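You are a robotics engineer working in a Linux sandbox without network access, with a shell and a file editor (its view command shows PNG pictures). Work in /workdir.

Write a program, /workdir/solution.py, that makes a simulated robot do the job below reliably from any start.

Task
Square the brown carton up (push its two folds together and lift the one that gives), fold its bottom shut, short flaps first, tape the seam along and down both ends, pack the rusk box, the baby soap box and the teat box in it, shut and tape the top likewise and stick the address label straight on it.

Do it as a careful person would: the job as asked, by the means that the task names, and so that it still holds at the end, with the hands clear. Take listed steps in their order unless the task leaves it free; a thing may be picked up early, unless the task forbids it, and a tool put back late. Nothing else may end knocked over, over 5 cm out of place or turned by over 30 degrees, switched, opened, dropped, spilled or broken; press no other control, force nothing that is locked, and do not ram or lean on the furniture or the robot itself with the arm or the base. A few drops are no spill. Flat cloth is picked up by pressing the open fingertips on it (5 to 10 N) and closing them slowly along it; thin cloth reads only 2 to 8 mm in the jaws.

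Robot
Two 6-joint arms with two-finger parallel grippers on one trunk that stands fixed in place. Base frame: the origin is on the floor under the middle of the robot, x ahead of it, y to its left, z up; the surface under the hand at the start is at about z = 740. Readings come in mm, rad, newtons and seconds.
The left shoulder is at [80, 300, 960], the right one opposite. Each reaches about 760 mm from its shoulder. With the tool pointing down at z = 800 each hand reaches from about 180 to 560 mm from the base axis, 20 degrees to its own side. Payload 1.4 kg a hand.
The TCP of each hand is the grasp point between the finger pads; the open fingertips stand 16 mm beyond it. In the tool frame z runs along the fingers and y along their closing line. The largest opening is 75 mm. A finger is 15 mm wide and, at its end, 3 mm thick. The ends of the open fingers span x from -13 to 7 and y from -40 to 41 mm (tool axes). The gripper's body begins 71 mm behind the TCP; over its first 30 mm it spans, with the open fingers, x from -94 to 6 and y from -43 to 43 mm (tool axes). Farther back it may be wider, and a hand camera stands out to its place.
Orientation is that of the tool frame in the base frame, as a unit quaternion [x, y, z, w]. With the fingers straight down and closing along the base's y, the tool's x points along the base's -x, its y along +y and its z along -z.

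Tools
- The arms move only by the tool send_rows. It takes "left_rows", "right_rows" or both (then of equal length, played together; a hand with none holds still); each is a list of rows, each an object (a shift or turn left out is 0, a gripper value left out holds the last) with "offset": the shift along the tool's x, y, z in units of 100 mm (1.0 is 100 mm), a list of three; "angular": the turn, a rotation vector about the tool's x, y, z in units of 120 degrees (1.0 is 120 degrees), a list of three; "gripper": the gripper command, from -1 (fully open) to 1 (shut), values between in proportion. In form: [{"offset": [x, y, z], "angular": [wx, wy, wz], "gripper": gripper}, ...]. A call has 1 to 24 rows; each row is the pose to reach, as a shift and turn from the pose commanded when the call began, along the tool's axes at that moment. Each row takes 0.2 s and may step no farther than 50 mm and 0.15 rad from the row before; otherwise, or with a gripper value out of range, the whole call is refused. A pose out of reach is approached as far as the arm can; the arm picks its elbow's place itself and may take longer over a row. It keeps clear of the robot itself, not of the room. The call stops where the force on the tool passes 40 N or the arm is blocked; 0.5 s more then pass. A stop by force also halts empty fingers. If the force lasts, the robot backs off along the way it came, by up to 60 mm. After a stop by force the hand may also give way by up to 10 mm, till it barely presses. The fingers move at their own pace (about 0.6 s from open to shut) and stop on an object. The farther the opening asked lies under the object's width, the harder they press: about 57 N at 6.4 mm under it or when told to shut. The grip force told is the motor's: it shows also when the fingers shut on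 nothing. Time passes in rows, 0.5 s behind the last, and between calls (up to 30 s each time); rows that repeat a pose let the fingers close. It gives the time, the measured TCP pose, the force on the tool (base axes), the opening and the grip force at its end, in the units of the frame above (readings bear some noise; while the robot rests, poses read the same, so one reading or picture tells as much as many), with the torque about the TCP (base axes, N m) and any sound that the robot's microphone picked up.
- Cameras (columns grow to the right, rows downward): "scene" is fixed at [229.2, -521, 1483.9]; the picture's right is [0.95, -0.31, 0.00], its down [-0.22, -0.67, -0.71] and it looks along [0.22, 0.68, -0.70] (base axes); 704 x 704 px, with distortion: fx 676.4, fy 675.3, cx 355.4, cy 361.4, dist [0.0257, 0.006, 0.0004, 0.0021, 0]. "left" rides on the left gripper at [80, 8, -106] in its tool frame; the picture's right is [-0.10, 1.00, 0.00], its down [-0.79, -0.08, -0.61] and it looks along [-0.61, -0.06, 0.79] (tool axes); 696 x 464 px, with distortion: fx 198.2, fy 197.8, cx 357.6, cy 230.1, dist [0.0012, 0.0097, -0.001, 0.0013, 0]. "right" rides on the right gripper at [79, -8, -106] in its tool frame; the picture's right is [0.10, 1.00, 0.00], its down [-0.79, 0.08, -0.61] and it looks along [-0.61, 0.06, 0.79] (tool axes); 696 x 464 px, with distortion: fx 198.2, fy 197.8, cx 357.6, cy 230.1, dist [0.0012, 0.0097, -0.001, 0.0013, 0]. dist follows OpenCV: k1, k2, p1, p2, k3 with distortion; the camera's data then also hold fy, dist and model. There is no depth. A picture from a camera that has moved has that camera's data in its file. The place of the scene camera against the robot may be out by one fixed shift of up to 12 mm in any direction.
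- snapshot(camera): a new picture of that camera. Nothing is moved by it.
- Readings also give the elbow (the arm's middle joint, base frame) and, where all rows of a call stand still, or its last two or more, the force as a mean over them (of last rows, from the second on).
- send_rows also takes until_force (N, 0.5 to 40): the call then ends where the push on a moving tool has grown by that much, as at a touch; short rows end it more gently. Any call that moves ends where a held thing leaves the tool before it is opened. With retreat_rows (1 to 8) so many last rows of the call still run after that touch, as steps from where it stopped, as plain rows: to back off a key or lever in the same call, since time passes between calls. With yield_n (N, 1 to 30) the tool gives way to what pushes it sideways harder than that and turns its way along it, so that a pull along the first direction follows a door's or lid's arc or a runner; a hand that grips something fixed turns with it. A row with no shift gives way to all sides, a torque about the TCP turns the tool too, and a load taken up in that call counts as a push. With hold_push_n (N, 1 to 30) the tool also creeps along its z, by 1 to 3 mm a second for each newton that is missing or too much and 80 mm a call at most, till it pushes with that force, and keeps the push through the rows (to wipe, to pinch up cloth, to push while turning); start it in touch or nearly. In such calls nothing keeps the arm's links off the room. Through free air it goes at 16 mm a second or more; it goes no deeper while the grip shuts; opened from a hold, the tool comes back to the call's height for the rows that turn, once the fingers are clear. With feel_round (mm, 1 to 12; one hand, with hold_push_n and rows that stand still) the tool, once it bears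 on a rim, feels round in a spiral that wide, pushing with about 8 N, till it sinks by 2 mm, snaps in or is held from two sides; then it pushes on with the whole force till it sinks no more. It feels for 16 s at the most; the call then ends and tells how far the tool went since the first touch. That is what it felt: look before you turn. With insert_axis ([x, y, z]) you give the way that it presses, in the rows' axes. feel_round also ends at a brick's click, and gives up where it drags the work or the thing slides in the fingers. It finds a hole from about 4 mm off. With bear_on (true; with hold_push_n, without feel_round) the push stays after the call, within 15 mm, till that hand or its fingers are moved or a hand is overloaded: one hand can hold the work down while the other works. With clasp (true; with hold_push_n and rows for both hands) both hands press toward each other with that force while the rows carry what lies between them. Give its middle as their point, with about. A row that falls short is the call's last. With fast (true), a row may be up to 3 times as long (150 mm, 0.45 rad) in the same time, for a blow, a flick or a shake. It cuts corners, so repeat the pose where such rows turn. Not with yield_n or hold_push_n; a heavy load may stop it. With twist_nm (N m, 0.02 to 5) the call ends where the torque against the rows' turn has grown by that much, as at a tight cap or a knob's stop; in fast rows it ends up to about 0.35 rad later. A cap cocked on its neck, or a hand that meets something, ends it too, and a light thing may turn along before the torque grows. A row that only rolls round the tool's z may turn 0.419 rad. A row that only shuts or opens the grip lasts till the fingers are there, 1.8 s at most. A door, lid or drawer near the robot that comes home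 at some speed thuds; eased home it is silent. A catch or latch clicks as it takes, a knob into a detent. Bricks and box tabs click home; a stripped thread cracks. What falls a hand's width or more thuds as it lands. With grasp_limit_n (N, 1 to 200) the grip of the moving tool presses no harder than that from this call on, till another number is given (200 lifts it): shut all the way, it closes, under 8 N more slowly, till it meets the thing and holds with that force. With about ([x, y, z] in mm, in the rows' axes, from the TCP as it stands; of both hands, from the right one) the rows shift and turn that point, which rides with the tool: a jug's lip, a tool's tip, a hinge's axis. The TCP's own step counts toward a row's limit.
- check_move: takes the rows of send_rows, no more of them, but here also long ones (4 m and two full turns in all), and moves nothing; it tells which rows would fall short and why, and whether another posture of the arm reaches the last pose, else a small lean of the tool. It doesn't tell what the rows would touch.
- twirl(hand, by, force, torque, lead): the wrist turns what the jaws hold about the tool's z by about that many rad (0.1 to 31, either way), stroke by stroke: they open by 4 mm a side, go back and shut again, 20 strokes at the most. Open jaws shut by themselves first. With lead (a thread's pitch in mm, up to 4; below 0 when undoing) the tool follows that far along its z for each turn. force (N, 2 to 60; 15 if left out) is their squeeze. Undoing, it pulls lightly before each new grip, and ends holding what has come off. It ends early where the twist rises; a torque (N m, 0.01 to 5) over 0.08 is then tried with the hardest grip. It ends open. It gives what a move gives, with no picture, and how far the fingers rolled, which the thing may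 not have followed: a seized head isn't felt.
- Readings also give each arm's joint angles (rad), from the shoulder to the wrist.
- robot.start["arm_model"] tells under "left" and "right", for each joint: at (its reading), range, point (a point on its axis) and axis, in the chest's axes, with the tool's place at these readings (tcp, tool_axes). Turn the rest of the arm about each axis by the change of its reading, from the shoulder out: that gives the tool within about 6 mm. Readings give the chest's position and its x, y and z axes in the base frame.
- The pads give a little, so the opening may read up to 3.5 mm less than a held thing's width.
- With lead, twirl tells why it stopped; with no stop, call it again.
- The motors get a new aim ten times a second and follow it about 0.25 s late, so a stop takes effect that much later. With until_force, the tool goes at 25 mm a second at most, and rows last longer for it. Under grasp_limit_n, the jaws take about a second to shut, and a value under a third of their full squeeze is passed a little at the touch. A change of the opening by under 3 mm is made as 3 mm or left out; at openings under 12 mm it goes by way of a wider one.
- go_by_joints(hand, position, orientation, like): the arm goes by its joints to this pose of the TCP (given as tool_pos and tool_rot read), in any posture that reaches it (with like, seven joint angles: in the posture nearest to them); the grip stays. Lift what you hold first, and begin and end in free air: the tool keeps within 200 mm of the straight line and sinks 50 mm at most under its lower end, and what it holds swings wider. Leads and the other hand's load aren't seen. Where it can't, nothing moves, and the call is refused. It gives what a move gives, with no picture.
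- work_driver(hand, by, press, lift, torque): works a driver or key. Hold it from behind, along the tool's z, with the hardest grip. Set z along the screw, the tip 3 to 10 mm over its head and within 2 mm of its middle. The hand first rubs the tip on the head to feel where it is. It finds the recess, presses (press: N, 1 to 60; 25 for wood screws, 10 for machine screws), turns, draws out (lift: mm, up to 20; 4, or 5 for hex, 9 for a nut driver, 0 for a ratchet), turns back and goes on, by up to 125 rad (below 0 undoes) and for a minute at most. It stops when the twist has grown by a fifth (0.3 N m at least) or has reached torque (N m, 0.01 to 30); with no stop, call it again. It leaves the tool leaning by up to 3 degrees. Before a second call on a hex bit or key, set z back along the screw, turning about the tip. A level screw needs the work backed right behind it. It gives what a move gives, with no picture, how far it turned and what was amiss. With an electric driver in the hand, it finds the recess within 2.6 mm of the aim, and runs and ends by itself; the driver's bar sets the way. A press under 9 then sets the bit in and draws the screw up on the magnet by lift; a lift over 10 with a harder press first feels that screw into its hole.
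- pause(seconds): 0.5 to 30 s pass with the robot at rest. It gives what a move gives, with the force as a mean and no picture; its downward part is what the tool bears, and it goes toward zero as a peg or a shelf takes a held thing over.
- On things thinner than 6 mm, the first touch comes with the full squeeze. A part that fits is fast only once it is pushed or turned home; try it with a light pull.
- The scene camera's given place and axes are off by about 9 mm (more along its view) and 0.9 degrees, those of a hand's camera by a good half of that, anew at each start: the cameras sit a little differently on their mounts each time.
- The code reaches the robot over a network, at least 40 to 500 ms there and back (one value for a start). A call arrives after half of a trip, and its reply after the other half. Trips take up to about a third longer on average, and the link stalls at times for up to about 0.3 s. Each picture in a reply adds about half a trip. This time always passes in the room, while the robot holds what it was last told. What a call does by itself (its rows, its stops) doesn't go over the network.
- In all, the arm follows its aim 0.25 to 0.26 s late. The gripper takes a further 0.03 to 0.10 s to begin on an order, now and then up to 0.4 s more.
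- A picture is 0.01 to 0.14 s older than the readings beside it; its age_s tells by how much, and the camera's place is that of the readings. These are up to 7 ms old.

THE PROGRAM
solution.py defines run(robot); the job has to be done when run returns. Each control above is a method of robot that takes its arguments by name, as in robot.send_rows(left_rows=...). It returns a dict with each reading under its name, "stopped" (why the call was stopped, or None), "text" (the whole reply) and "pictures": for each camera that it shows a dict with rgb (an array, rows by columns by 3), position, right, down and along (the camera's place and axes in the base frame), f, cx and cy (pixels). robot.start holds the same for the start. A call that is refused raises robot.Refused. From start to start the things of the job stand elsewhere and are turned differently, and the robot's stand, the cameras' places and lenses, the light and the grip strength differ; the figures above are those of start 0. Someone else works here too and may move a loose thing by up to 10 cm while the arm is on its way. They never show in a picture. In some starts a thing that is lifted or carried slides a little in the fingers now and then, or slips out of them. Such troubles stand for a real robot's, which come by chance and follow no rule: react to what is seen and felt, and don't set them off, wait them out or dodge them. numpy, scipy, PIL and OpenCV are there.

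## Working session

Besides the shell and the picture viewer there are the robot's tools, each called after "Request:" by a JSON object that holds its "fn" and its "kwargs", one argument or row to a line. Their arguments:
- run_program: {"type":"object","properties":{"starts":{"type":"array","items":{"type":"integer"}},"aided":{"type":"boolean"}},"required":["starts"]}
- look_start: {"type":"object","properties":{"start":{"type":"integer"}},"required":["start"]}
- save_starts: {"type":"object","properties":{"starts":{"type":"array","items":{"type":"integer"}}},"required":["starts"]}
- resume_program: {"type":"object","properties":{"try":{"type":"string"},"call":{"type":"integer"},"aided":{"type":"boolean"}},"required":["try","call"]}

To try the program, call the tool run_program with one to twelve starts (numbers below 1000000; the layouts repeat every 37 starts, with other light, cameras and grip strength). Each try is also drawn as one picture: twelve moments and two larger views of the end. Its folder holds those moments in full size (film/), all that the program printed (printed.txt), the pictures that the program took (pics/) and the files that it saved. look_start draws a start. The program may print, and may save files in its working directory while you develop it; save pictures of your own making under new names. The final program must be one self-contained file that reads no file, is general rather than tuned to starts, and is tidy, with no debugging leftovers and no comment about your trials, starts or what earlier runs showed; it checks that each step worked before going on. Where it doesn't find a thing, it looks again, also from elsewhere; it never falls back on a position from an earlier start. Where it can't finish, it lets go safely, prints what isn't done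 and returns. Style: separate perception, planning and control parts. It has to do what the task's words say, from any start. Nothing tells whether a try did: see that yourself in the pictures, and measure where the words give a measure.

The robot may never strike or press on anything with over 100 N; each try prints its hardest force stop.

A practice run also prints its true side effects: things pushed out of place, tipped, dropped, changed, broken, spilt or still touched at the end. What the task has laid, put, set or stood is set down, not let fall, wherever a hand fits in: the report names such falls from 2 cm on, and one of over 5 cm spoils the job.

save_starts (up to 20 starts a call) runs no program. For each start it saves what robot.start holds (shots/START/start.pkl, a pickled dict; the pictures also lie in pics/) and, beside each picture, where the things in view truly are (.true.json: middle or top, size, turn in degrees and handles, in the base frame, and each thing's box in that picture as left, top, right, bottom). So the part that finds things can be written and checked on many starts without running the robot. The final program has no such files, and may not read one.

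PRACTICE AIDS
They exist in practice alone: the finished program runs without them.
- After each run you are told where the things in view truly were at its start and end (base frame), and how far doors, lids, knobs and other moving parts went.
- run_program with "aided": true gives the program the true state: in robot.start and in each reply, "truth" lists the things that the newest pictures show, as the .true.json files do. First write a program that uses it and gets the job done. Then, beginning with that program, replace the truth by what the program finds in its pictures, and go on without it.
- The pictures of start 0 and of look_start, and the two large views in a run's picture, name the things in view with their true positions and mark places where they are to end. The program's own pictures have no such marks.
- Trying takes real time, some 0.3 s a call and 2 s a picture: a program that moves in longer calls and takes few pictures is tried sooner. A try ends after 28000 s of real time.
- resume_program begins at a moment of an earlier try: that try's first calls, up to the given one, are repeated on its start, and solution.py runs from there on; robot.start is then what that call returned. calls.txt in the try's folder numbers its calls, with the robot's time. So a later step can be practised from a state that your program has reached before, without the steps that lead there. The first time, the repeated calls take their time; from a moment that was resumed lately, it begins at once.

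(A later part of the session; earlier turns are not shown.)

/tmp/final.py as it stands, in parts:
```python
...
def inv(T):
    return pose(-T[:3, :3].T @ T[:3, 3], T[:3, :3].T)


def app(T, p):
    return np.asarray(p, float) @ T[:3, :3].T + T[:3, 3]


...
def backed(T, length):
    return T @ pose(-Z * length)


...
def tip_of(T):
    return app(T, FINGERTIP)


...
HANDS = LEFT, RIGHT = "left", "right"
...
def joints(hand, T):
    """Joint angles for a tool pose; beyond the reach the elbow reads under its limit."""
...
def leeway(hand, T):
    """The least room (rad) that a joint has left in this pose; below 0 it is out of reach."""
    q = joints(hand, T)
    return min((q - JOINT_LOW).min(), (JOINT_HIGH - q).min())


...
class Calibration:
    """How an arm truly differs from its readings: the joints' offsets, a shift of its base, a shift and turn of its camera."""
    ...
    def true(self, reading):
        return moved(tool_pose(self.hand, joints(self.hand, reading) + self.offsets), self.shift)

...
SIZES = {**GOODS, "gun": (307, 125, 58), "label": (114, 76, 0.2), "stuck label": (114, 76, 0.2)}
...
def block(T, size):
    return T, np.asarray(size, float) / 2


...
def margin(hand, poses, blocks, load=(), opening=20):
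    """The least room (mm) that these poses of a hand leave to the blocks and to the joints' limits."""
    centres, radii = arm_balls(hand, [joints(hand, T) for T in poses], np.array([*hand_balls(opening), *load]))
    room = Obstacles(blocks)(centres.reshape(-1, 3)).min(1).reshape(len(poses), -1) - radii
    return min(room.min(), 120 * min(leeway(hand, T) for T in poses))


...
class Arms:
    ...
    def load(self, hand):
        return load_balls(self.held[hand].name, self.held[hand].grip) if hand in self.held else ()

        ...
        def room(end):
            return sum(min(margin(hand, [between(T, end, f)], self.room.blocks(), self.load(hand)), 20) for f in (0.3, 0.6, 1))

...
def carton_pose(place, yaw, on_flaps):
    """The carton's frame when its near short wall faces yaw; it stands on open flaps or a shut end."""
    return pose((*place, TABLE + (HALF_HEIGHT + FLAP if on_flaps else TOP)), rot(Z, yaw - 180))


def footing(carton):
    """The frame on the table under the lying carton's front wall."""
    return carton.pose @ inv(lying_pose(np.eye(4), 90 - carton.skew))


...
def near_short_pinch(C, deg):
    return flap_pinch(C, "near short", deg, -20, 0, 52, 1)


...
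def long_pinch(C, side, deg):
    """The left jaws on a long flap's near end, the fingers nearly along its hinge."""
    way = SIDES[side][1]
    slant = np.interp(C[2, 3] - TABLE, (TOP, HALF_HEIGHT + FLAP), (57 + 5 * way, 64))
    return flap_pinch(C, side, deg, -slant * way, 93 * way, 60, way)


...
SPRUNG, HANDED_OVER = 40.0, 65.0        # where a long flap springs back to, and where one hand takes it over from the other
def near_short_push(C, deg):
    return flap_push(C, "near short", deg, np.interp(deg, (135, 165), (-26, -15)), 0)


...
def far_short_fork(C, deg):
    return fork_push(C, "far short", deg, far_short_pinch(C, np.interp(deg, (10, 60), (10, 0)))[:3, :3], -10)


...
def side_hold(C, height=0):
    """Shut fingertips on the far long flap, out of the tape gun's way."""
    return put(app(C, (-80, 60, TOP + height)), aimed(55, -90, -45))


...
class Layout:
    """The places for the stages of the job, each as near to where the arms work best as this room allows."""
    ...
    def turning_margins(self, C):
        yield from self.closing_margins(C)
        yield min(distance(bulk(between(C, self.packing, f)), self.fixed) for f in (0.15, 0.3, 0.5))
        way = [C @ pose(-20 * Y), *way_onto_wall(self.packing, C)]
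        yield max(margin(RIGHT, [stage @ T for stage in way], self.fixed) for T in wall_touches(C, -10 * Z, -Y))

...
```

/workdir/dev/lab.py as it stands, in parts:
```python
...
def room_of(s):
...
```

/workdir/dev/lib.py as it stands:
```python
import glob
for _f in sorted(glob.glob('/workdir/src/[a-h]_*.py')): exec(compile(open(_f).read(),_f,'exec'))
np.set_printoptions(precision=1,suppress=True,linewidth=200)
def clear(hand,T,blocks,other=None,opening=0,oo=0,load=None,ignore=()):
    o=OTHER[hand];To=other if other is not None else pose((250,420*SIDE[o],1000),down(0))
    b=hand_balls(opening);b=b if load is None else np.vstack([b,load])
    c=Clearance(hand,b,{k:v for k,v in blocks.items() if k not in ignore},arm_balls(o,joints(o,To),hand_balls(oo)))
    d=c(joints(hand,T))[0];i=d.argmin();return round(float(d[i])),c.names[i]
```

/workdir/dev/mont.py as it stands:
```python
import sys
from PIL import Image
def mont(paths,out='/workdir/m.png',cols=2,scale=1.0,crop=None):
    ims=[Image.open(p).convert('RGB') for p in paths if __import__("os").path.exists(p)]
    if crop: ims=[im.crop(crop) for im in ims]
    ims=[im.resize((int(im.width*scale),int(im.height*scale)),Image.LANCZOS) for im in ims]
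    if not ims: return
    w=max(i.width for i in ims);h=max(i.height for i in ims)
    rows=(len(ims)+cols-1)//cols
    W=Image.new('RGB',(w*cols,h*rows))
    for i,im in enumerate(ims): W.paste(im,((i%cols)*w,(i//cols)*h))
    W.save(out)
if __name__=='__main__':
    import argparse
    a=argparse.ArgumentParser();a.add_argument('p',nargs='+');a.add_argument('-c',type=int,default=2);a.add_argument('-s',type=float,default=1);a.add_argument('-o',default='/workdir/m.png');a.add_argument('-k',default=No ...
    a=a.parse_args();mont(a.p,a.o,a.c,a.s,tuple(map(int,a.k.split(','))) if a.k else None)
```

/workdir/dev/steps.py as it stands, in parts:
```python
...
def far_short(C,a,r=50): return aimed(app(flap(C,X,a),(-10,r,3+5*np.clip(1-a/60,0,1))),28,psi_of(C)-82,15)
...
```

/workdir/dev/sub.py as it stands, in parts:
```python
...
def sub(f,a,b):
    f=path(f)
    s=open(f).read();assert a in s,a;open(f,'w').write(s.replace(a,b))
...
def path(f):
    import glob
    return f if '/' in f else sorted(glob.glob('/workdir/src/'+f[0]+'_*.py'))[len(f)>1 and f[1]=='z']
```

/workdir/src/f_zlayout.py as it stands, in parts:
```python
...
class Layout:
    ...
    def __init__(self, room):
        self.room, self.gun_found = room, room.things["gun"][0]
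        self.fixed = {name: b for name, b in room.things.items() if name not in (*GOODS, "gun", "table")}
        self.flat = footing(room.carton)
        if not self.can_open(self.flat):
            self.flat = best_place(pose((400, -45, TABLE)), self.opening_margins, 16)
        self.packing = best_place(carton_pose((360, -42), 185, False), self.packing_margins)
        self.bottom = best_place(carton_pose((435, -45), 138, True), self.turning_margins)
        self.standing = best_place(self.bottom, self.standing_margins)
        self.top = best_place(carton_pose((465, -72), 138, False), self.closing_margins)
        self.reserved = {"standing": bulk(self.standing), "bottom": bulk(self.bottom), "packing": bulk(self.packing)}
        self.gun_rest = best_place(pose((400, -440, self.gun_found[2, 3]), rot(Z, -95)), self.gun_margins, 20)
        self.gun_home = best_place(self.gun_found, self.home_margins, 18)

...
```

View /workdir/m.png

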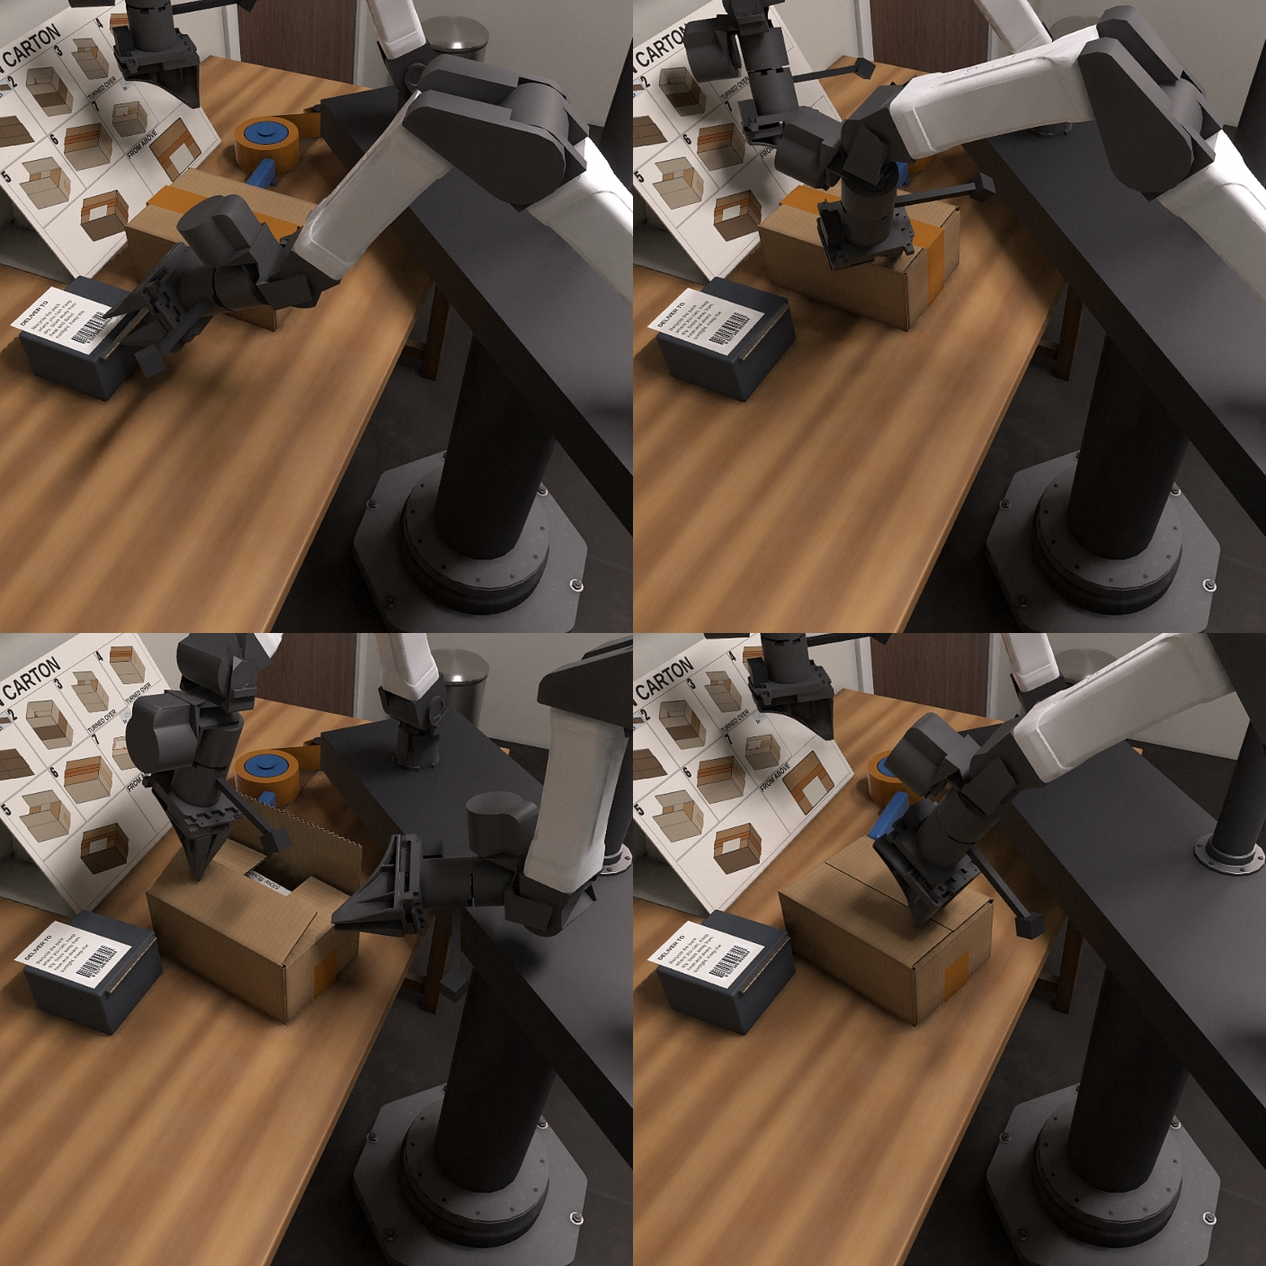

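```bash
cd /workdir; cat > dev/track.py <<'EOF'
import sys,glob,pickle,re,numpy as np
run,names=sys.argv[1],sys.argv[2:]
last={}
who={int(l.split()[0]):l.split()[3] for l in open(f'/workdir/runs/{run}/who.txt') if len(l.split())>3}
for f in sorted(glob.glob(f'/workdir/runs/{run}/v/*.pkl'),key=lambda f:int(re.search(r'v/(\d+)',f)[1])):
    T=pickle.load(open(f,'rb'))['truth'];n=int(re.search(r'v/(\d+)',f)[1])
    for k,t in T.items():
        if any(x in k for x in names):
            c=np.array([*t['centre'],t['yaw']])
            if k not in last or abs(c-last[k][0]).max()>2: print(n,who.get(n),k,c.round(),'last seen',last.get(k,(0,0))[1]);last[k]=[c,n]
            last[k][1]=n
EOF
python3 dev/track.py 094_start1 label; python3 dev/track.py 094_start18 label;python3 dev/track.py 094_start15 label; grep "^place" runs/094_start{1,15,18}/log.txt
```

```text
4 survey:2148 address label [ 573.  -92.  815. -135.] last seen 0
4 survey:2148 label feeder [ 591. -110.  777. -135.] last seen 0
214 approach:1601 address label [ 614. -113.  815. -136.] last seen 155
548 approach:1601 address label [ 618. -117.  815. -137.] last seen 537
548 approach:1601 label feeder [ 596. -114.  777. -136.] last seen 537
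559 approach:1601 address label [ 622. -119.  815. -138.] last seen 548
559 approach:1601 label feeder [ 599. -116.  777. -137.] last seen 548
569 approach:1601 address label [ 625. -121.  815. -139.] last seen 559
569 approach:1601 label feeder [ 602. -117.  777. -138.] last seen 559
4 survey:2148 address label [ 573.  -92.  815. -135.] last seen 0
4 survey:2148 label feeder [ 591. -110.  777. -135.] last seen 0
537 approach:1601 address label [ 512.  -35.  918. -136.] last seen 528
540 approach:1601 address label [ 384. -233.  916. -135.] last seen 537
559 stick_label:2138 address label [ 375. -223.  845. -135.] last seen 540
4 survey:2148 address label [ 573.  -92.  815. -135.] last seen 0
4 survey:2148 label feeder [ 591. -110.  777. -135.] last seen 0
runs/094_start1/log.txt:place open [370,-30] 180 [35,16,19,31]
runs/094_start1/log.txt:place pack [360,-42] 185 [88,24]
runs/094_start1/log.txt:place turn [420,-15] 138 [73,2,13,7,11,41,8,21]
runs/094_start1/log.txt:place stan [390,0] 143 [13,22]
runs/094_start1/log.txt:place clos [390,-102] 123 [106,10,7,12,17,48]
runs/094_start1/log.txt:place gun_ [265,-440] 50 [276,22,22]
runs/094_start1/log.txt:place home [28,-519] 147 [35,19]
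runs/094_start1/log.txt:place marg [600,245] 233 [235,17,17,21]
runs/094_start1/log.txt:place marg [495,245] 220 [26,22,25,15]
runs/094_start1/log.txt:place labe [394,-213] 131 [194,56,31,25,30]
runs/094_start15/log.txt:place open [355,-45] 180 [38,20,17,31]
runs/094_start15/log.txt:place pack [360,-42] 185 [90,22]
runs/094_start15/log.txt:place turn [420,-15] 138 [75,2,13,7,11,41,8,21]
runs/094_start15/log.txt:place stan [390,15] 138 [19,30]
runs/094_start15/log.txt:place clos [390,-102] 123 [109,9,7,12,17,48]
runs/094_start15/log.txt:place gun_ [265,-440] 50 [278,19,22]
runs/094_start15/log.txt:place home [37,-510] 153 [50,19]
runs/094_start15/log.txt:place marg [600,260] 223 [231,24,17,22]
runs/094_start15/log.txt:place marg [480,230] 235 [24,16,25,25]
runs/094_start18/log.txt:place open [355,-45] 180 [36,20,20,31]
runs/094_start18/log.txt:place pack [360,-42] 185 [89,22]
runs/094_start18/log.txt:place turn [420,-15] 138 [74,2,13,7,11,41,8,21]
runs/094_start18/log.txt:place stan [390,15] 138 [20,30]
runs/094_start18/log.txt:place clos [390,-102] 123 [107,8,7,12,17,48]
runs/094_start18/log.txt:place gun_ [265,-440] 50 [276,23,22]
runs/094_start18/log.txt:place home [5,-510] 151 [35,18]
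runs/094_start18/log.txt:place marg [600,245] 239 [224,64,19,19]
runs/094_start18/log.txt:place marg [495,245] 225 [42,26,25,18]
runs/094_start18/log.txt:place labe [396,-202] 135 [191,67,27,25,25]
```

```bash
cd /workdir; awk '/== fetch the tape gun/,/== fold the bottom/' runs/094_start1/log.txt | cut -c1-150; echo; awk '/== fetch the tape gun/,/TROUBLE/' runs/094_start15/log.txt | cut -c1-150; cat dev/plan.py; python3 dev/plan.py 1 0
```

```text
== fetch the tape gun: call 150 t 372
@153 fold_end r cart [30,6,7,5,6,6] [4,-4,0]~2 [9,1,-1,1,-3]
@155 carry r cart [32,28,25,4,14,30] [4,-3,0]~3 [9,2,0,0,-4]
@158 glance carry r cart [34,31,25] [1,2] [4,-3,0]~3
[400] pinched w2.7 w2.7 lw=81 d[-2,-1,0] -0.1deg t90
[403] carried Le[-3,4,0]F[1,-1,-1] lb=-9 lw=90 rb=9 d[-7,0,0] 0.0deg t90
[408] near short 16 miss 5 Le[-15,12,-6]F[3,-3,0] Re[4,-2,2]F[-1,1,-1] lb=14 lw=90 rb=9 d[-7,0,0] 0.0deg t90
[410] near short 32 miss 3 Le[-15,14,-8]F[3,-3,0] Re[5,-2,2]F[-1,1,-1] lb=31 lw=90 rb=10 d[-7,0,0] 0.0deg t90
[411] near short 48 miss 2 Le[-12,11,-7]F[3,-2,-1] Re[4,-2,2]F[-1,1,-1] lb=47 lw=90 rb=10 d[-7,0,0] 0.0deg t90
[412] near short 64 miss 4 Le[-11,9,-6]F[4,-2,-2] lb=63 lw=90 rb=10 d[-7,0,0] 0.0deg t90
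[414] near short 80 miss 1 Le[-7,5,-3]F[2,-1,-2] lb=79 lw=90 rb=9 d[-7,0,0] 0.0deg t90
[419] shut Le[2,-7,3]F[0,1,-1] lb=81 lw=90 rb=9 d[-7,0,0] 0.0deg t90
[422] near short 100 miss 3 Le[7,-12,4]F[-1,3,0] Re[-3,2,0]F[1,-1,-1] lb=98 lw=90 rb=9 d[-8,0,0] 0.0deg t90
[425] near short 130 miss 7 Le[8,-5,3]F[-2,1,1] Re[-8,6,-2]F[2,-2,0] lb=130 lw=90 rb=10 d[-8,1,0] 0.0deg t90
[427] near short 163 miss 2 Le[11,-10,4]F[-2,2,-2] Re[-11,8,-3]F[3,-3,0] lb=155 lw=90 rb=9 d[-8,0,0] 0.0deg t90
[436] pinched Re[-11,8,-3]F[3,-3,0] w2.7 w2.7 lb=84 lw=90 rb=9 d[-7,1,0] 0.0deg t90
[440] far short 20 miss 1 Le[-3,3,-8]F[1,-1,2] Re[11,-5,5]F[-2,2,-2] lb=84 lw=87 rb=9 d[-11,1,0] 0.0deg t90
[442] far short 36 miss 5 Le[-3,3,-8]F[-1,0,3] Re[19,-11,7]F[-4,5,-4] lb=84 lw=87 rb=18 d[-12,0,0] -1.0deg t90
[444] far short 54 miss 1 Le[-3,2,-7]F[0,0,2] Re[18,-6,7]F[-3,4,-5] lb=84 lw=87 rb=46 d[-13,0,0] -1.0deg t90
[445] far short 72 miss 4 Le[-3,2,-4]F[2,-2,0] Re[15,0,7]F[-3,2,-4] lb=84 lw=88 rb=72 d[-13,0,0] 0.0deg t90
[447] far short 90 miss 2 Re[14,4,7]F[-2,0,-3] lb=84 lw=88 rb=93 d[-13,0,0] 0.0deg t90
== short: call 192 t 447
[451] far long 58 Le[1,-2,4]F[0,0,-1] Re[12,1,6]F[-2,1,-3] bb=54 lb=86 lw=87 rb=96 d[-8,-1,2] -1.0deg t88
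[455] far long 65.0 Le[1,-5,17]F[12,-1,-7] bb=52 lb=85 lw=88 rb=89 rt=6 d[-7,-4,8] -1.0deg t84
[461] pressed Re[7,8,12]F[1,-1,-9] bb=64 lb=89 lw=92 rb=87 d[-3,6,1] 3.0deg t90
[464] left it Re[5,9,10]F[1,-1,-7] bb=67 lb=89 lw=92 rb=87 d[-5,6,0] 3.0deg t90
[475] pinched Le[1,0,-3]F[-7,6,7] Re[11,12,13]F[1,-1,-9] w2.9 w0.0 bb=90 lb=90 lw=92 rb=90 d[-5,6,0] 3.0deg t90
[477] near long 30 Re[13,13,14]F[0,-1,-9] bb=90 fb=27 lb=90 lw=92 rb=90 d[-4,8,1] 2.0deg t90
[481] near long 80 Le[3,-1,0]F[-2,6,2] Re[15,10,14]F[-1,0,-9] bb=90 fb=78 lb=90 lw=92 rb=90 d[1,7,0] 1.0deg t90
[483] near long 40.0 Le[2,2,-2]F[-1,1,1] Re[14,11,13]F[0,-1,-9] bb=90 fb=39 lb=90 lw=92 rb=90 d[0,8,0] 1.0deg t90
[486] left it Le[2,-1,3]F[-2,3,1] Re[14,11,13]F[0,-1,-9] bb=90 fb=38 lb=90 lw=92 rb=90 d[0,8,0] 1.0deg t90
== fold the bottom: call 211 t 490

== fetch the tape gun: call 157 t 348
@160 fold_end r cart [33,10,30,7,12,34] [-2,1,0]~1 [10,0,-2,-1,0]
@162 carry r cart [31,11,11,9,5,5] [-1,1,0]~2 [10,0,-1,-1,-3]
@165 glance carry r cart [40,29] [-1,0] [-1,0,0]~3
[373] pinched w2.4 w2.4 lw=79 d[2,0,0] 1.0deg t90
[376] carried Le[-3,6,-1]F[1,-1,-1] Re[-5,2,0]F[2,-1,-2] lb=-9 lw=90 rb=8 d[-7,1,0] 0.0deg t90
[380] near short 16 miss 5 Le[-12,14,-6]F[2,-3,1] lb=12 lw=88 rb=8 d[-7,-1,0] 1.0deg t90
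[381] near short 32 miss 4 Le[-15,13,-8]F[3,-3,0] lb=27 lw=88 rb=8 d[-7,-1,0] 2.0deg t90
[382] near short 48 miss 2 Le[-12,10,-6]F[4,-3,-2] lb=43 lw=88 rb=8 d[-7,-2,0] 2.0deg t90
[383] near short 64 miss 2 Le[-9,6,-4]F[4,-2,-3] lb=61 lw=88 rb=8 d[-7,-2,0] 2.0deg t90
[384] near short 80 miss 2 Le[-6,4,-1]F[4,-2,-5] Re[-4,3,1]F[2,-1,-2] lb=77 lw=89 rb=8 d[-7,-1,0] 1.0deg t90
[389] shut Le[2,-4,2]F[0,1,-2] Re[-4,3,1]F[2,-1,-2] lb=80 lw=89 rb=8 d[-7,0,0] 1.0deg t90
[390] near short 100 miss 3 Le[9,-9,5]F[-1,2,-1] Re[-6,4,0]F[2,-2,-2] lb=96 lw=89 rb=8 d[-7,0,0] 1.0deg t90
[393] near short 130 miss 5 Le[10,-7,3]F[-2,2,1] Re[-11,8,-2]F[4,-3,-2] lb=128 lw=89 rb=8 d[-7,1,0] 1.0deg t90
[394] near short 163 miss 2 Le[13,-10,3]F[-2,2,-1] Re[-15,11,-4]F[5,-4,-1] lb=158 lw=89 rb=8 d[-7,0,0] 1.0deg t90
[402] pinched Le[1,1,-3]F[-5,4,5] Re[-14,11,-4]F[4,-4,-1] w2.6 w2.6 lb=83 lw=90 rb=9 d[-6,3,2] 0.0deg t90
[406] far short 20 miss 2 Le[-3,3,-8]F[-3,2,4] Re[8,-4,3]F[-2,2,-1] lb=83 lw=87 rb=9 d[-10,3,2] 0.0deg t89
[408] far short 36 miss 5 Le[-3,2,-8]F[-1,1,3] Re[16,-10,5]F[-4,4,-2] lb=83 lw=87 rb=14 d[-10,3,2] 0.0deg t89
[410] far short 54 miss 3 Le[-2,3,-7]F[-1,1,3] Re[21,-9,9]F[-4,5,-6] lb=83 lw=87 rb=36 d[-11,3,2] -1.0deg t90
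[412] far short 72 miss 5 Le[-1,2,-5]F[-2,1,2] Re[26,-7,15]F[-3,7,-13] lb=83 lw=87 rb=55 d[-12,3,2] 0.0deg t90
[414] far short 90 miss 11 Le[2,4,-3]F[-3,1,3] Re[38,-5,24]F[-2,9,-21] bt=4 lb=83 lw=87 rb=58 d[-12,7,2] 0.0deg t90
== short: call 201 t 414
[418] far long 58 Le[8,20,22]F[2,-8,-8] Re[40,-14,21]F[-4,11,-19] bb=9 lb=83 lw=92 rb=60 d[-5,-9,0] 7.0deg t90
[422] far long 65.0 Le[5,-11,32]F[-2,2,-10] bb=9 ft=11 lb=83 lw=92 rb=61 d[19,-28,0] 12.0deg t89
[428] pressed Le[5,-11,32]F[-2,2,-9] Re[13,-2,9]F[-1,2,-6] bb=9 lb=84 lw=92 rb=61 d[19,-28,0] 12.0deg t90
[430] left it Le[6,-6,27]F[-8,1,-10] Re[10,-1,7]F[-1,1,-4] bb=9 ft=7 lb=84 lw=92 rb=61 d[-6,-13,6] 22.0deg t90
TROUBLE @213 the jaws did not get the flap fold_end:2070 fold_long_flaps:1883 pinch:1822 shut_on:1622
import sys; sys.path.insert(0,'/workdir/dev')
from lab import *
import lib
lib.layout_note=lambda T,m: print('place',m.__name__[:4],T[:2,3].round(),round(facing(T)),np.round(list(m(T))))
def plan_image(r,L,extra={}):
    im=np.full((760,560,3),255,np.uint8); px=lambda P:np.c_[P[:,0]*.6+20,280-P[:,1]*.6].astype(np.int32)
    def blk(b,c): cv2.polylines(im,[cv2.convexHull(px(app(b[0],CUBE*b[1])))],True,c,1,cv2.LINE_AA)
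    for n,b in r.blocks(but=('table','shelves','corner shelf')).items(): blk(b,(0,0,0))
    for b,c in zip([*L.reserved.values(),bulk(L.top),opening_space(L.flat),block(L.gun_rest,SIZES['gun'])],[(255,0,0),(0,0,255),(0,160,0),(200,0,200),(0,180,180),(99,99,99)]): blk(b,c)
    for b in extra.values(): blk(b,(0,100,255))
    cv2.polylines(im,[px(app(r.things['label'][0],np.array([(300,375,0),(-320,375,0),(-320,-800,0)])))],False,(0,90,160),2)
    cv2.circle(im,tuple(px(np.array([[60,300]]))[0].tolist()),int(.6*530),(180,180,180))
    return im
if __name__=='__main__':
    out=[]
    for s in sys.argv[1:]:
        r=room_of(int(s)); out.append(plan_image(r,Layout(r)))
    cv2.imwrite('/workdir/m.png',np.hstack(out))
place open [370. -30.] 180 [32. 19. 22. 31.]
place pack [360. -42.] 185 [85. 27.]
place turn [420. -15.] 138 [70.  2. 13.  7. 11. 41.  8. 21.]
place stan [390.   0.] 138 [14. 28.]
place clos [ 390. -102.] 123 [103.  11.   7.  12.  17.  48.]
place gun_ [ 280. -440.] 45 [296.  20.  24.]
place home [  28. -521.] 147 [35. 20.]
place pack [360. -42.] 185 [122.  72.]
place turn [435. -45.] 138 [135.  64.  28.  30.  17.  48.  80.  30.]
place stan [435. -45.] 138 [58. 18.]
place clos [465. -72.] 133 [167.  36.  13.  30.  30.  71.]
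place gun_ [ 400. -440.] 85 [124.  85.  47.]
place home [ 449. -388.] 192 [50. 78.]
```

View /workdir/m.png

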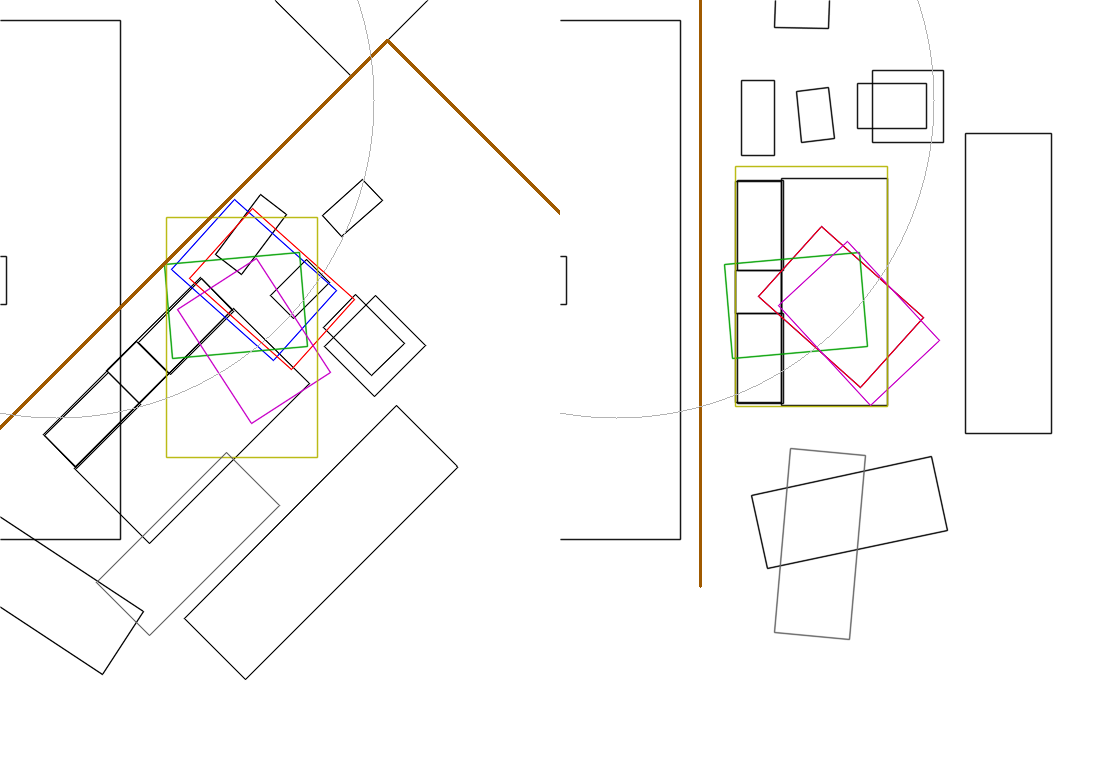

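```bash
cd /workdir; python3 dev/mont.py runs/094_start15/far_short.png runs/094_start15/far_long.png -c 2 -s 1.0; python3 - <<'EOF'
import pickle,sys,numpy as np
sys.path.insert(0,'/workdir/dev')
from lib import *
p=pickle.load(open('/workdir/runs/094_start15/far_short.pkl','rb'));st=pickle.load(open('/workdir/runs/094_start15/state_201.pkl','rb'));C=st['carton']['pose']
for k,t in p['truth'].items():
    if 'flap' in k or 'wall' in k or 'carton' in k: print(k,app(inv(C),t['centre']).round(1),t.get('now'),t['size'],t['yaw'],t['tilt'])
for h in HANDS: print(h,app(inv(C),tip_of(Calibration(h,st['errors'][h]).true(p['read'][h]))).round(1))
print(tip_of(far_short_fork(np.eye(4),90)),far_short_fork(np.eye(4),90).round(2))
EOF
```

```text
brown carton [-15.7 -70.7   1.5] None [220.0, 101.0, 4.0] -42.0 90Traceback (most recent call last):
  File "<stdin>", line 6, in <module>
KeyError: 'size'
```

View /workdir/m.png

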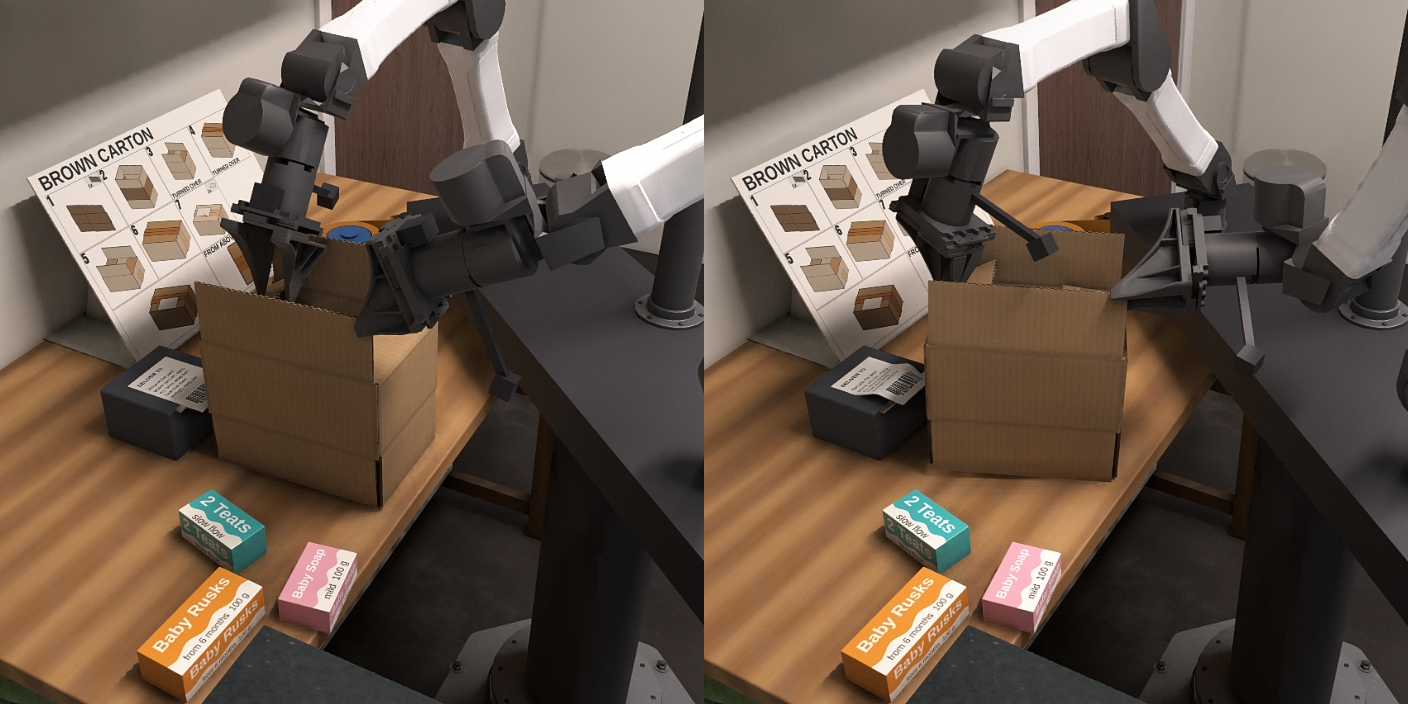

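```bash
cd /workdir; for r in runs/09[234]_*; do echo -n "${r#runs/}: "; grep -E "carried|near short 163|far short (54|90)|far long 65|near long 40" $r/log.txt | sed -E 's/^\[[0-9]+\] //; s/^(carried|near short 163|near long 40).*(d\[[^]]*\]).*/\2/; s/^far short ([0-9]+).* r[bt]=([0-9]+) (r[bt]=[0-9]+ )?(d\[[^]]*\]).*/fs\1:\2\4/; s/^far long 65.* (d\[[^]]*\]).* t([0-9]+).*/fl\1t\2/' | tr '\n' ' '; echo; done
```

```text
092_start0: d[-5,0,0] d[2,2,0] fs54:54d[2,-1,0] fs90:87d[2,3,0] fld[8,-2,2]t89 d[7,-1,0] d[-5,-1,0] d[-4,1,0] fs54:85d[3,0,0] fs90:85d[3,0,0] fld[6,-2,0]t90 d[6,-1,0] 
092_start1: d[-6,1,0] d[-2,2,1] fs54:50d[-2,-1,0] fs90:93d[-2,0,0] fld[1,-1,1]t90 d[1,1,0] 
092_start10: d[-7,0,0] d[-1,1,0] fs54:50d[-1,-1,0] fs90:92d[-2,3,0] fld[3,-2,2]t89 d[3,-1,0] d[-7,0,1] d[-3,2,0] fs54:85d[1,1,0] fs90:85d[1,1,0] fld[4,-1,0]t90 d[4,-1,0] 
092_start11: d[-5,-2,0] d[-1,1,0] fs54:53d[1,-2,0] fs90:90d[1,0,0] fld[5,-3,2]t89 d[3,-2,0] d[-7,-3,1] d[-3,-1,0] fs54:84d[3,-4,0] fs90:84d[2,-3,0] fld[3,-6,0]t90 d[3,-4,0] 
092_start15: d[-7,1,0] d[-8,2,0] fs54:36d[-12,2,0] fs90:95d[-12,1,0] fld[-2,8,8]t87 d[-8,5,0] d[-4,0,1] d[2,0,0] fs54:84d[2,-1,0] fs90:84d[2,-1,0] fld[6,-1,0]t90 d[6,0,0] 
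092_start18: 
092_start2: d[-4,0,0] d[-1,1,0] fs54:54d[0,-1,0] fs90:88d[0,2,0] fld[3,0,0]t90 d[3,2,0] d[-7,-4,1] d[-4,0,1] fs54:84d[-2,-1,0] fs90:84d[-2,-1,0] fld[0,-2,0]t90 d[1,0,0] 
092_start33: d[-4,-1,0] d[-1,3,0] fs54:52d[3,-3,0] fs90:91d[1,1,0] fld[8,-4,2]t88 d[6,-2,0] d[-6,-1,0] d[-1,2,0] fs54:84d[6,0,0] fs90:84d[6,-1,0] fld[7,-2,0]t90 d[8,-2,0] 
093_start1: 
093_start15: 
093_start18: 
093_start33: d[-6,-1,0] d[-1,1,0] fs54:50d[2,0,0] fs90:93d[1,7,0] fld[8,-3,2]t88 d[7,-1,0] d[-4,-2,1] d[-3,-2,0] fs54:84d[4,-2,0] fs90:84d[4,-1,0] fld[7,-2,0]t90 d[7,-2,0] 
094_start1: d[-7,0,0] d[-8,0,0] fs54:46d[-13,0,0] fs90:93d[-13,0,0] fld[-7,-4,8]t84 d[0,8,0] d[-5,-3,2] d[-1,-4,1] fs54:86d[-3,-5,0] fs90:86d[-3,-5,0] fld[2,-5,0]t90 d[1,-3,0] 
094_start15: d[-7,1,0] d[-7,0,0] fs54:36d[-11,3,2] fs90:58d[-12,7,2] fld[19,-28,0]t89 
094_start18: d[-8,3,0] d[-7,4,0] fs54:45d[-10,3,0] fs90:94d[-10,3,0] fld[-8,3,1]t90 d[-8,5,0] d[-5,-2,0] d[-3,-1,0] fs54:87d[0,-2,0] fs90:87d[0,-2,0] fld[6,-2,0]t90 d[7,-2,0] 
094_start44: d[-6,-2,0] d[1,2,0] fs54:54d[0,0,0] fs90:92d[0,6,0] fld[6,-8,2]t88 d[7,-3,1] d[-6,-2,0] d[-3,0,0] fs54:85d[4,0,0] fs90:85d[4,0,0] fld[5,-2,0]t90 d[5,-2,0] 
094_start45: d[-7,2,0] d[-2,4,0] fs54:51d[0,0,0] fs90:92d[0,5,0] fld[6,-2,2]t89 d[6,0,0] d[-9,1,1] d[-7,2,0] fs54:85d[1,2,0] fs90:85d[1,2,0] fld[1,1,0]t90 d[2,2,0] 
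094_start46: d[-6,1,0] d[-1,3,0] fs54:53d[1,-1,0] fs90:85d[1,1,0] fld[7,-2,2]t89 d[6,0,0] 
094_start49: d[-3,4,0] d[0,6,0] fs54:52d[2,1,0] fs90:90d[1,6,0] fld[6,0,2]t89 d[6,2,0] d[-5,-1,0] d[-3,-2,1] fs54:86d[1,-1,0] fs90:86d[1,-1,0] fld[4,-2,0]t90 d[4,-1,0] 
094_start50: d[-4,2,0] d[1,4,0] fs54:49d[0,0,0] fs90:94d[-1,4,0] fld[6,-6,2]t88 d[6,-2,0] d[-6,-2,1] d[-1,1,1] fs54:87d[6,2,0] fs90:87d[6,2,0] fld[9,0,0]t90 d[10,-1,0] 
```

```bash
cd /workdir; cat dev/sub.py | head -30; python3 - <<'EOF'
import sys; sys.path.insert(0,'/workdir/dev')
from sub import *
sub('fz','''        self.flat = footing(room.carton)
''','''        self.fixed["label"] = block(room.things["label"][0], (*SIZES["label"][:2], 20))
        self.flat = footing(room.carton)
''')
EOF
python3 dev/plan.py 1 33
```

```text
import re
def sub(f,a,b):
    f=path(f)
    s=open(f).read();assert a in s,a;open(f,'w').write(s.replace(a,b))
def redef(f,name,text):
    """replace a def (top level or method) by text"""
    f=path(f)
    s=open(f).read();m=re.search(r'^( *)def '+name+r'\(.*?(?=^\1(?:def |class |[A-Z#@])|^\S|\Z)',s,re.S|re.M) if False else None
    L=s.split('\n');i=next(k for k,l in enumerate(L) if re.match(r' *def '+name+r'\(',l));ind=len(L[i])-len(L[i].lstrip())
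    j=next((k for k in range(i+1,len(L)) if L[k].strip() and len(L[k])-len(L[k].lstrip())<=ind),len(L))
    while not L[j-1].strip(): j-=1
    open(f,'w').write('\n'.join(L[:i]+text.strip('\n').split('\n')+L[j:]))
def add(f,text):
    f=path(f);s=open(f).read().rstrip('\n');open(f,'w').write(s+'\n'+text.rstrip('\n')+'\n')
def path(f):
    import glob
    return f if '/' in f else sorted(glob.glob('/workdir/src/'+f[0]+'_*.py'))[len(f)>1 and f[1]=='z']
place open [370. -30.] 180 [32. 18. 22. 31.]
place pack [360. -42.] 185 [85. 27.]
place turn [420.  15.] 143 [44.  6.  9.  5.  2. 32. 12. 26.]
place stan [405.  15.] 143 [12. 25.]
place clos [ 390. -102.] 123 [103.  11.   7.  12.  17.  48.]
place gun_ [ 280. -440.] 45 [296.  20.  24.]
place home [  28. -521.] 147 [35. 20.]
place open [430. -75.] 170 [18. 34. 66. 45.]
place pack [375. -72.] 185 [17. 81.]
place turn [435. -60.] 138 [12. 46. 28. 41. 18. 52. 60. 25.]
place stan [435. -60.] 138 [40. 14.]
place clos [435. -87.] 128 [28. 16. 16. 17. 23. 61.]
place gun_ [ 355. -410.] 75 [160.  20.  65.]
place home [ 113. -592.] 147 [50. 79.]
```

View /workdir/m.png

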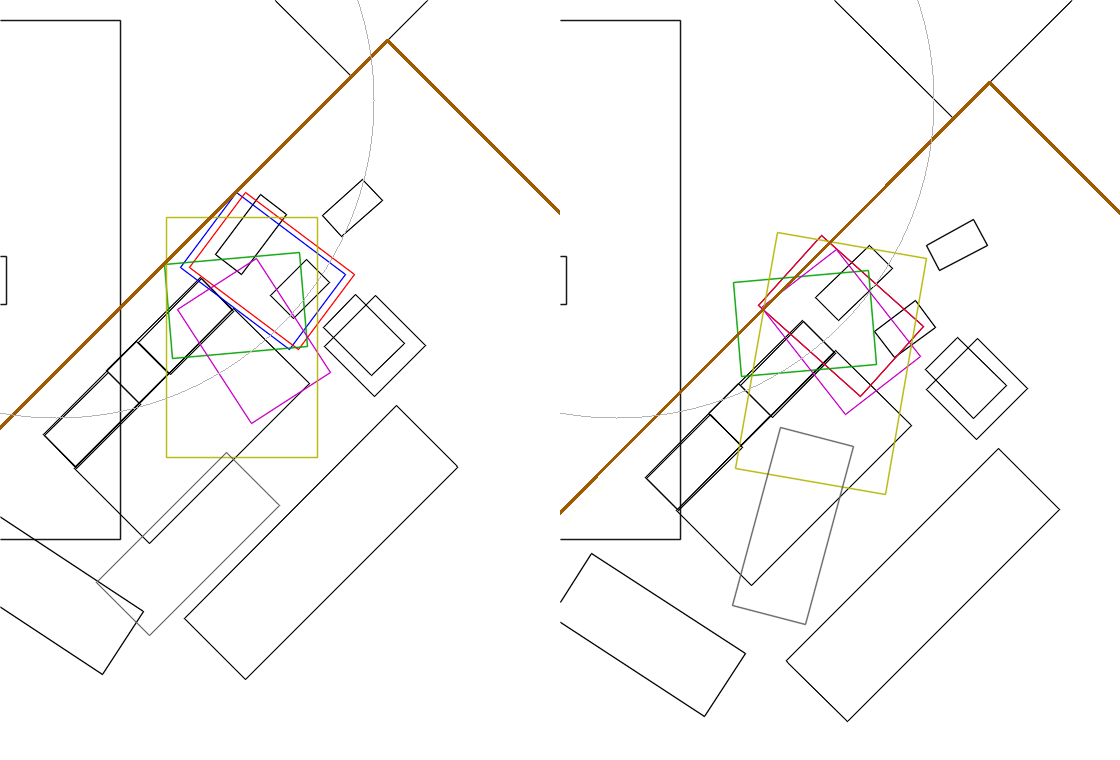

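```bash
cd /workdir; cat > /tmp/x.py <<'EOF'
import sys; sys.path.insert(0,'/workdir/dev')
from lab import *
import lib
lib.layout_note=lambda *a:0
r=room_of(1);L=Layout(r)
res=[]
for x in range(350,460,8):
  for y in range(-140,60,8):
    for yaw in range(108,156,3):
      C=carton_pose((x,y),yaw,True);m=[]
      for s in L.turning_margins(C):
        m.append(s)
        if s<1: break
      else: res.append((min(m),x,y,yaw,np.round(m)))
res.sort(key=lambda a:-a[0])
for a in res[:10]: print(a)
print()
for a in [a for a in res if a[2]<-40][:6]: print(a)
for p in ((420,15,143),(390,-102,123),(405,0,138)):
  C=carton_pose(p[:2],p[2],True);print(p,np.round(list(L.turning_margins(C))))
  pin=[long_pinch(C,"far long",HANDED_OVER),long_pinch(C,"near long",80)]
  for T in [*pin,backed(pin[0],36),near_short_pinch(C,-10),near_short_push(C,163),side_hold(C)]:
    print('  ',round(margin(LEFT,[T],L.fixed)),round(120*leeway(LEFT,T)),np.degrees(joints(LEFT,T)).round())
EOF
python3 /tmp/x.py
```

```text
(np.float64(3.7501844271271967), 414, 4, 141, array([49.,  4.,  4.,  5.,  4., 38., 13., 17.]))
(np.float64(1.3438485206166018), 422, 12, 144, array([47.,  2., 10., 12.,  1., 34.,  9., 29.]))
(np.float64(1.30048509811167), 422, 20, 144, array([41.,  8., 10.,  6.,  1., 29., 14., 29.]))
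(np.float32(1.0726457), 430, 20, 144, array([47.,  1., 18.,  5.,  4., 23.,  8., 35.]))

(420, 15, 143) [44.  6.  9.  5.  2. 32. 12. 26.]
   36 36 [ 61.   3. 158. -55. 136. -56.]
   2 2 [ 15.  22. 161. -87.  43.  76.]
   28 28 [ 67.  -5. 162. -49. 143. -53.]
   42 42 [ 43.   6.  99.  68. 111.  96.]
   102 102 [ 39.  20. 105.  39.  90.   2.]
   71 71 [  9.  21. 103.  44.  36. -30.]
(390, -102, 123) [103.  11.  15.   9.  31.  48.   0. -14.]
   53 53 [ 63.  11. 150. -58. 119. -61.]
   31 31 [ 28.  29. 142. -73.  35.  75.]
   40 40 [ 67.   3. 156. -56. 123. -60.]
   46 46 [ 51.  17.  85.  66. 109.  84.]
   89 89 [49. 33. 86. 46. 88. -7.]
   84 84 [25. 25. 99. 25. 42. -6.]
(405, 0, 138) [48.  9.  2. -4.  6. 40. 16.  7.]
   31 31 [ 62.   1. 160. -57. 132. -57.]
   6 6 [ 16.  22. 160. -85.  38.  75.]
   23 23 [ 68.  -7. 164. -50. 139. -55.]
   45 45 [ 44.   4. 100.  67. 110.  93.]
   102 102 [ 41.  20. 106.  39.  90.  -1.]
   72 72 [ 11.  19. 105.  40.  37. -26.]
```

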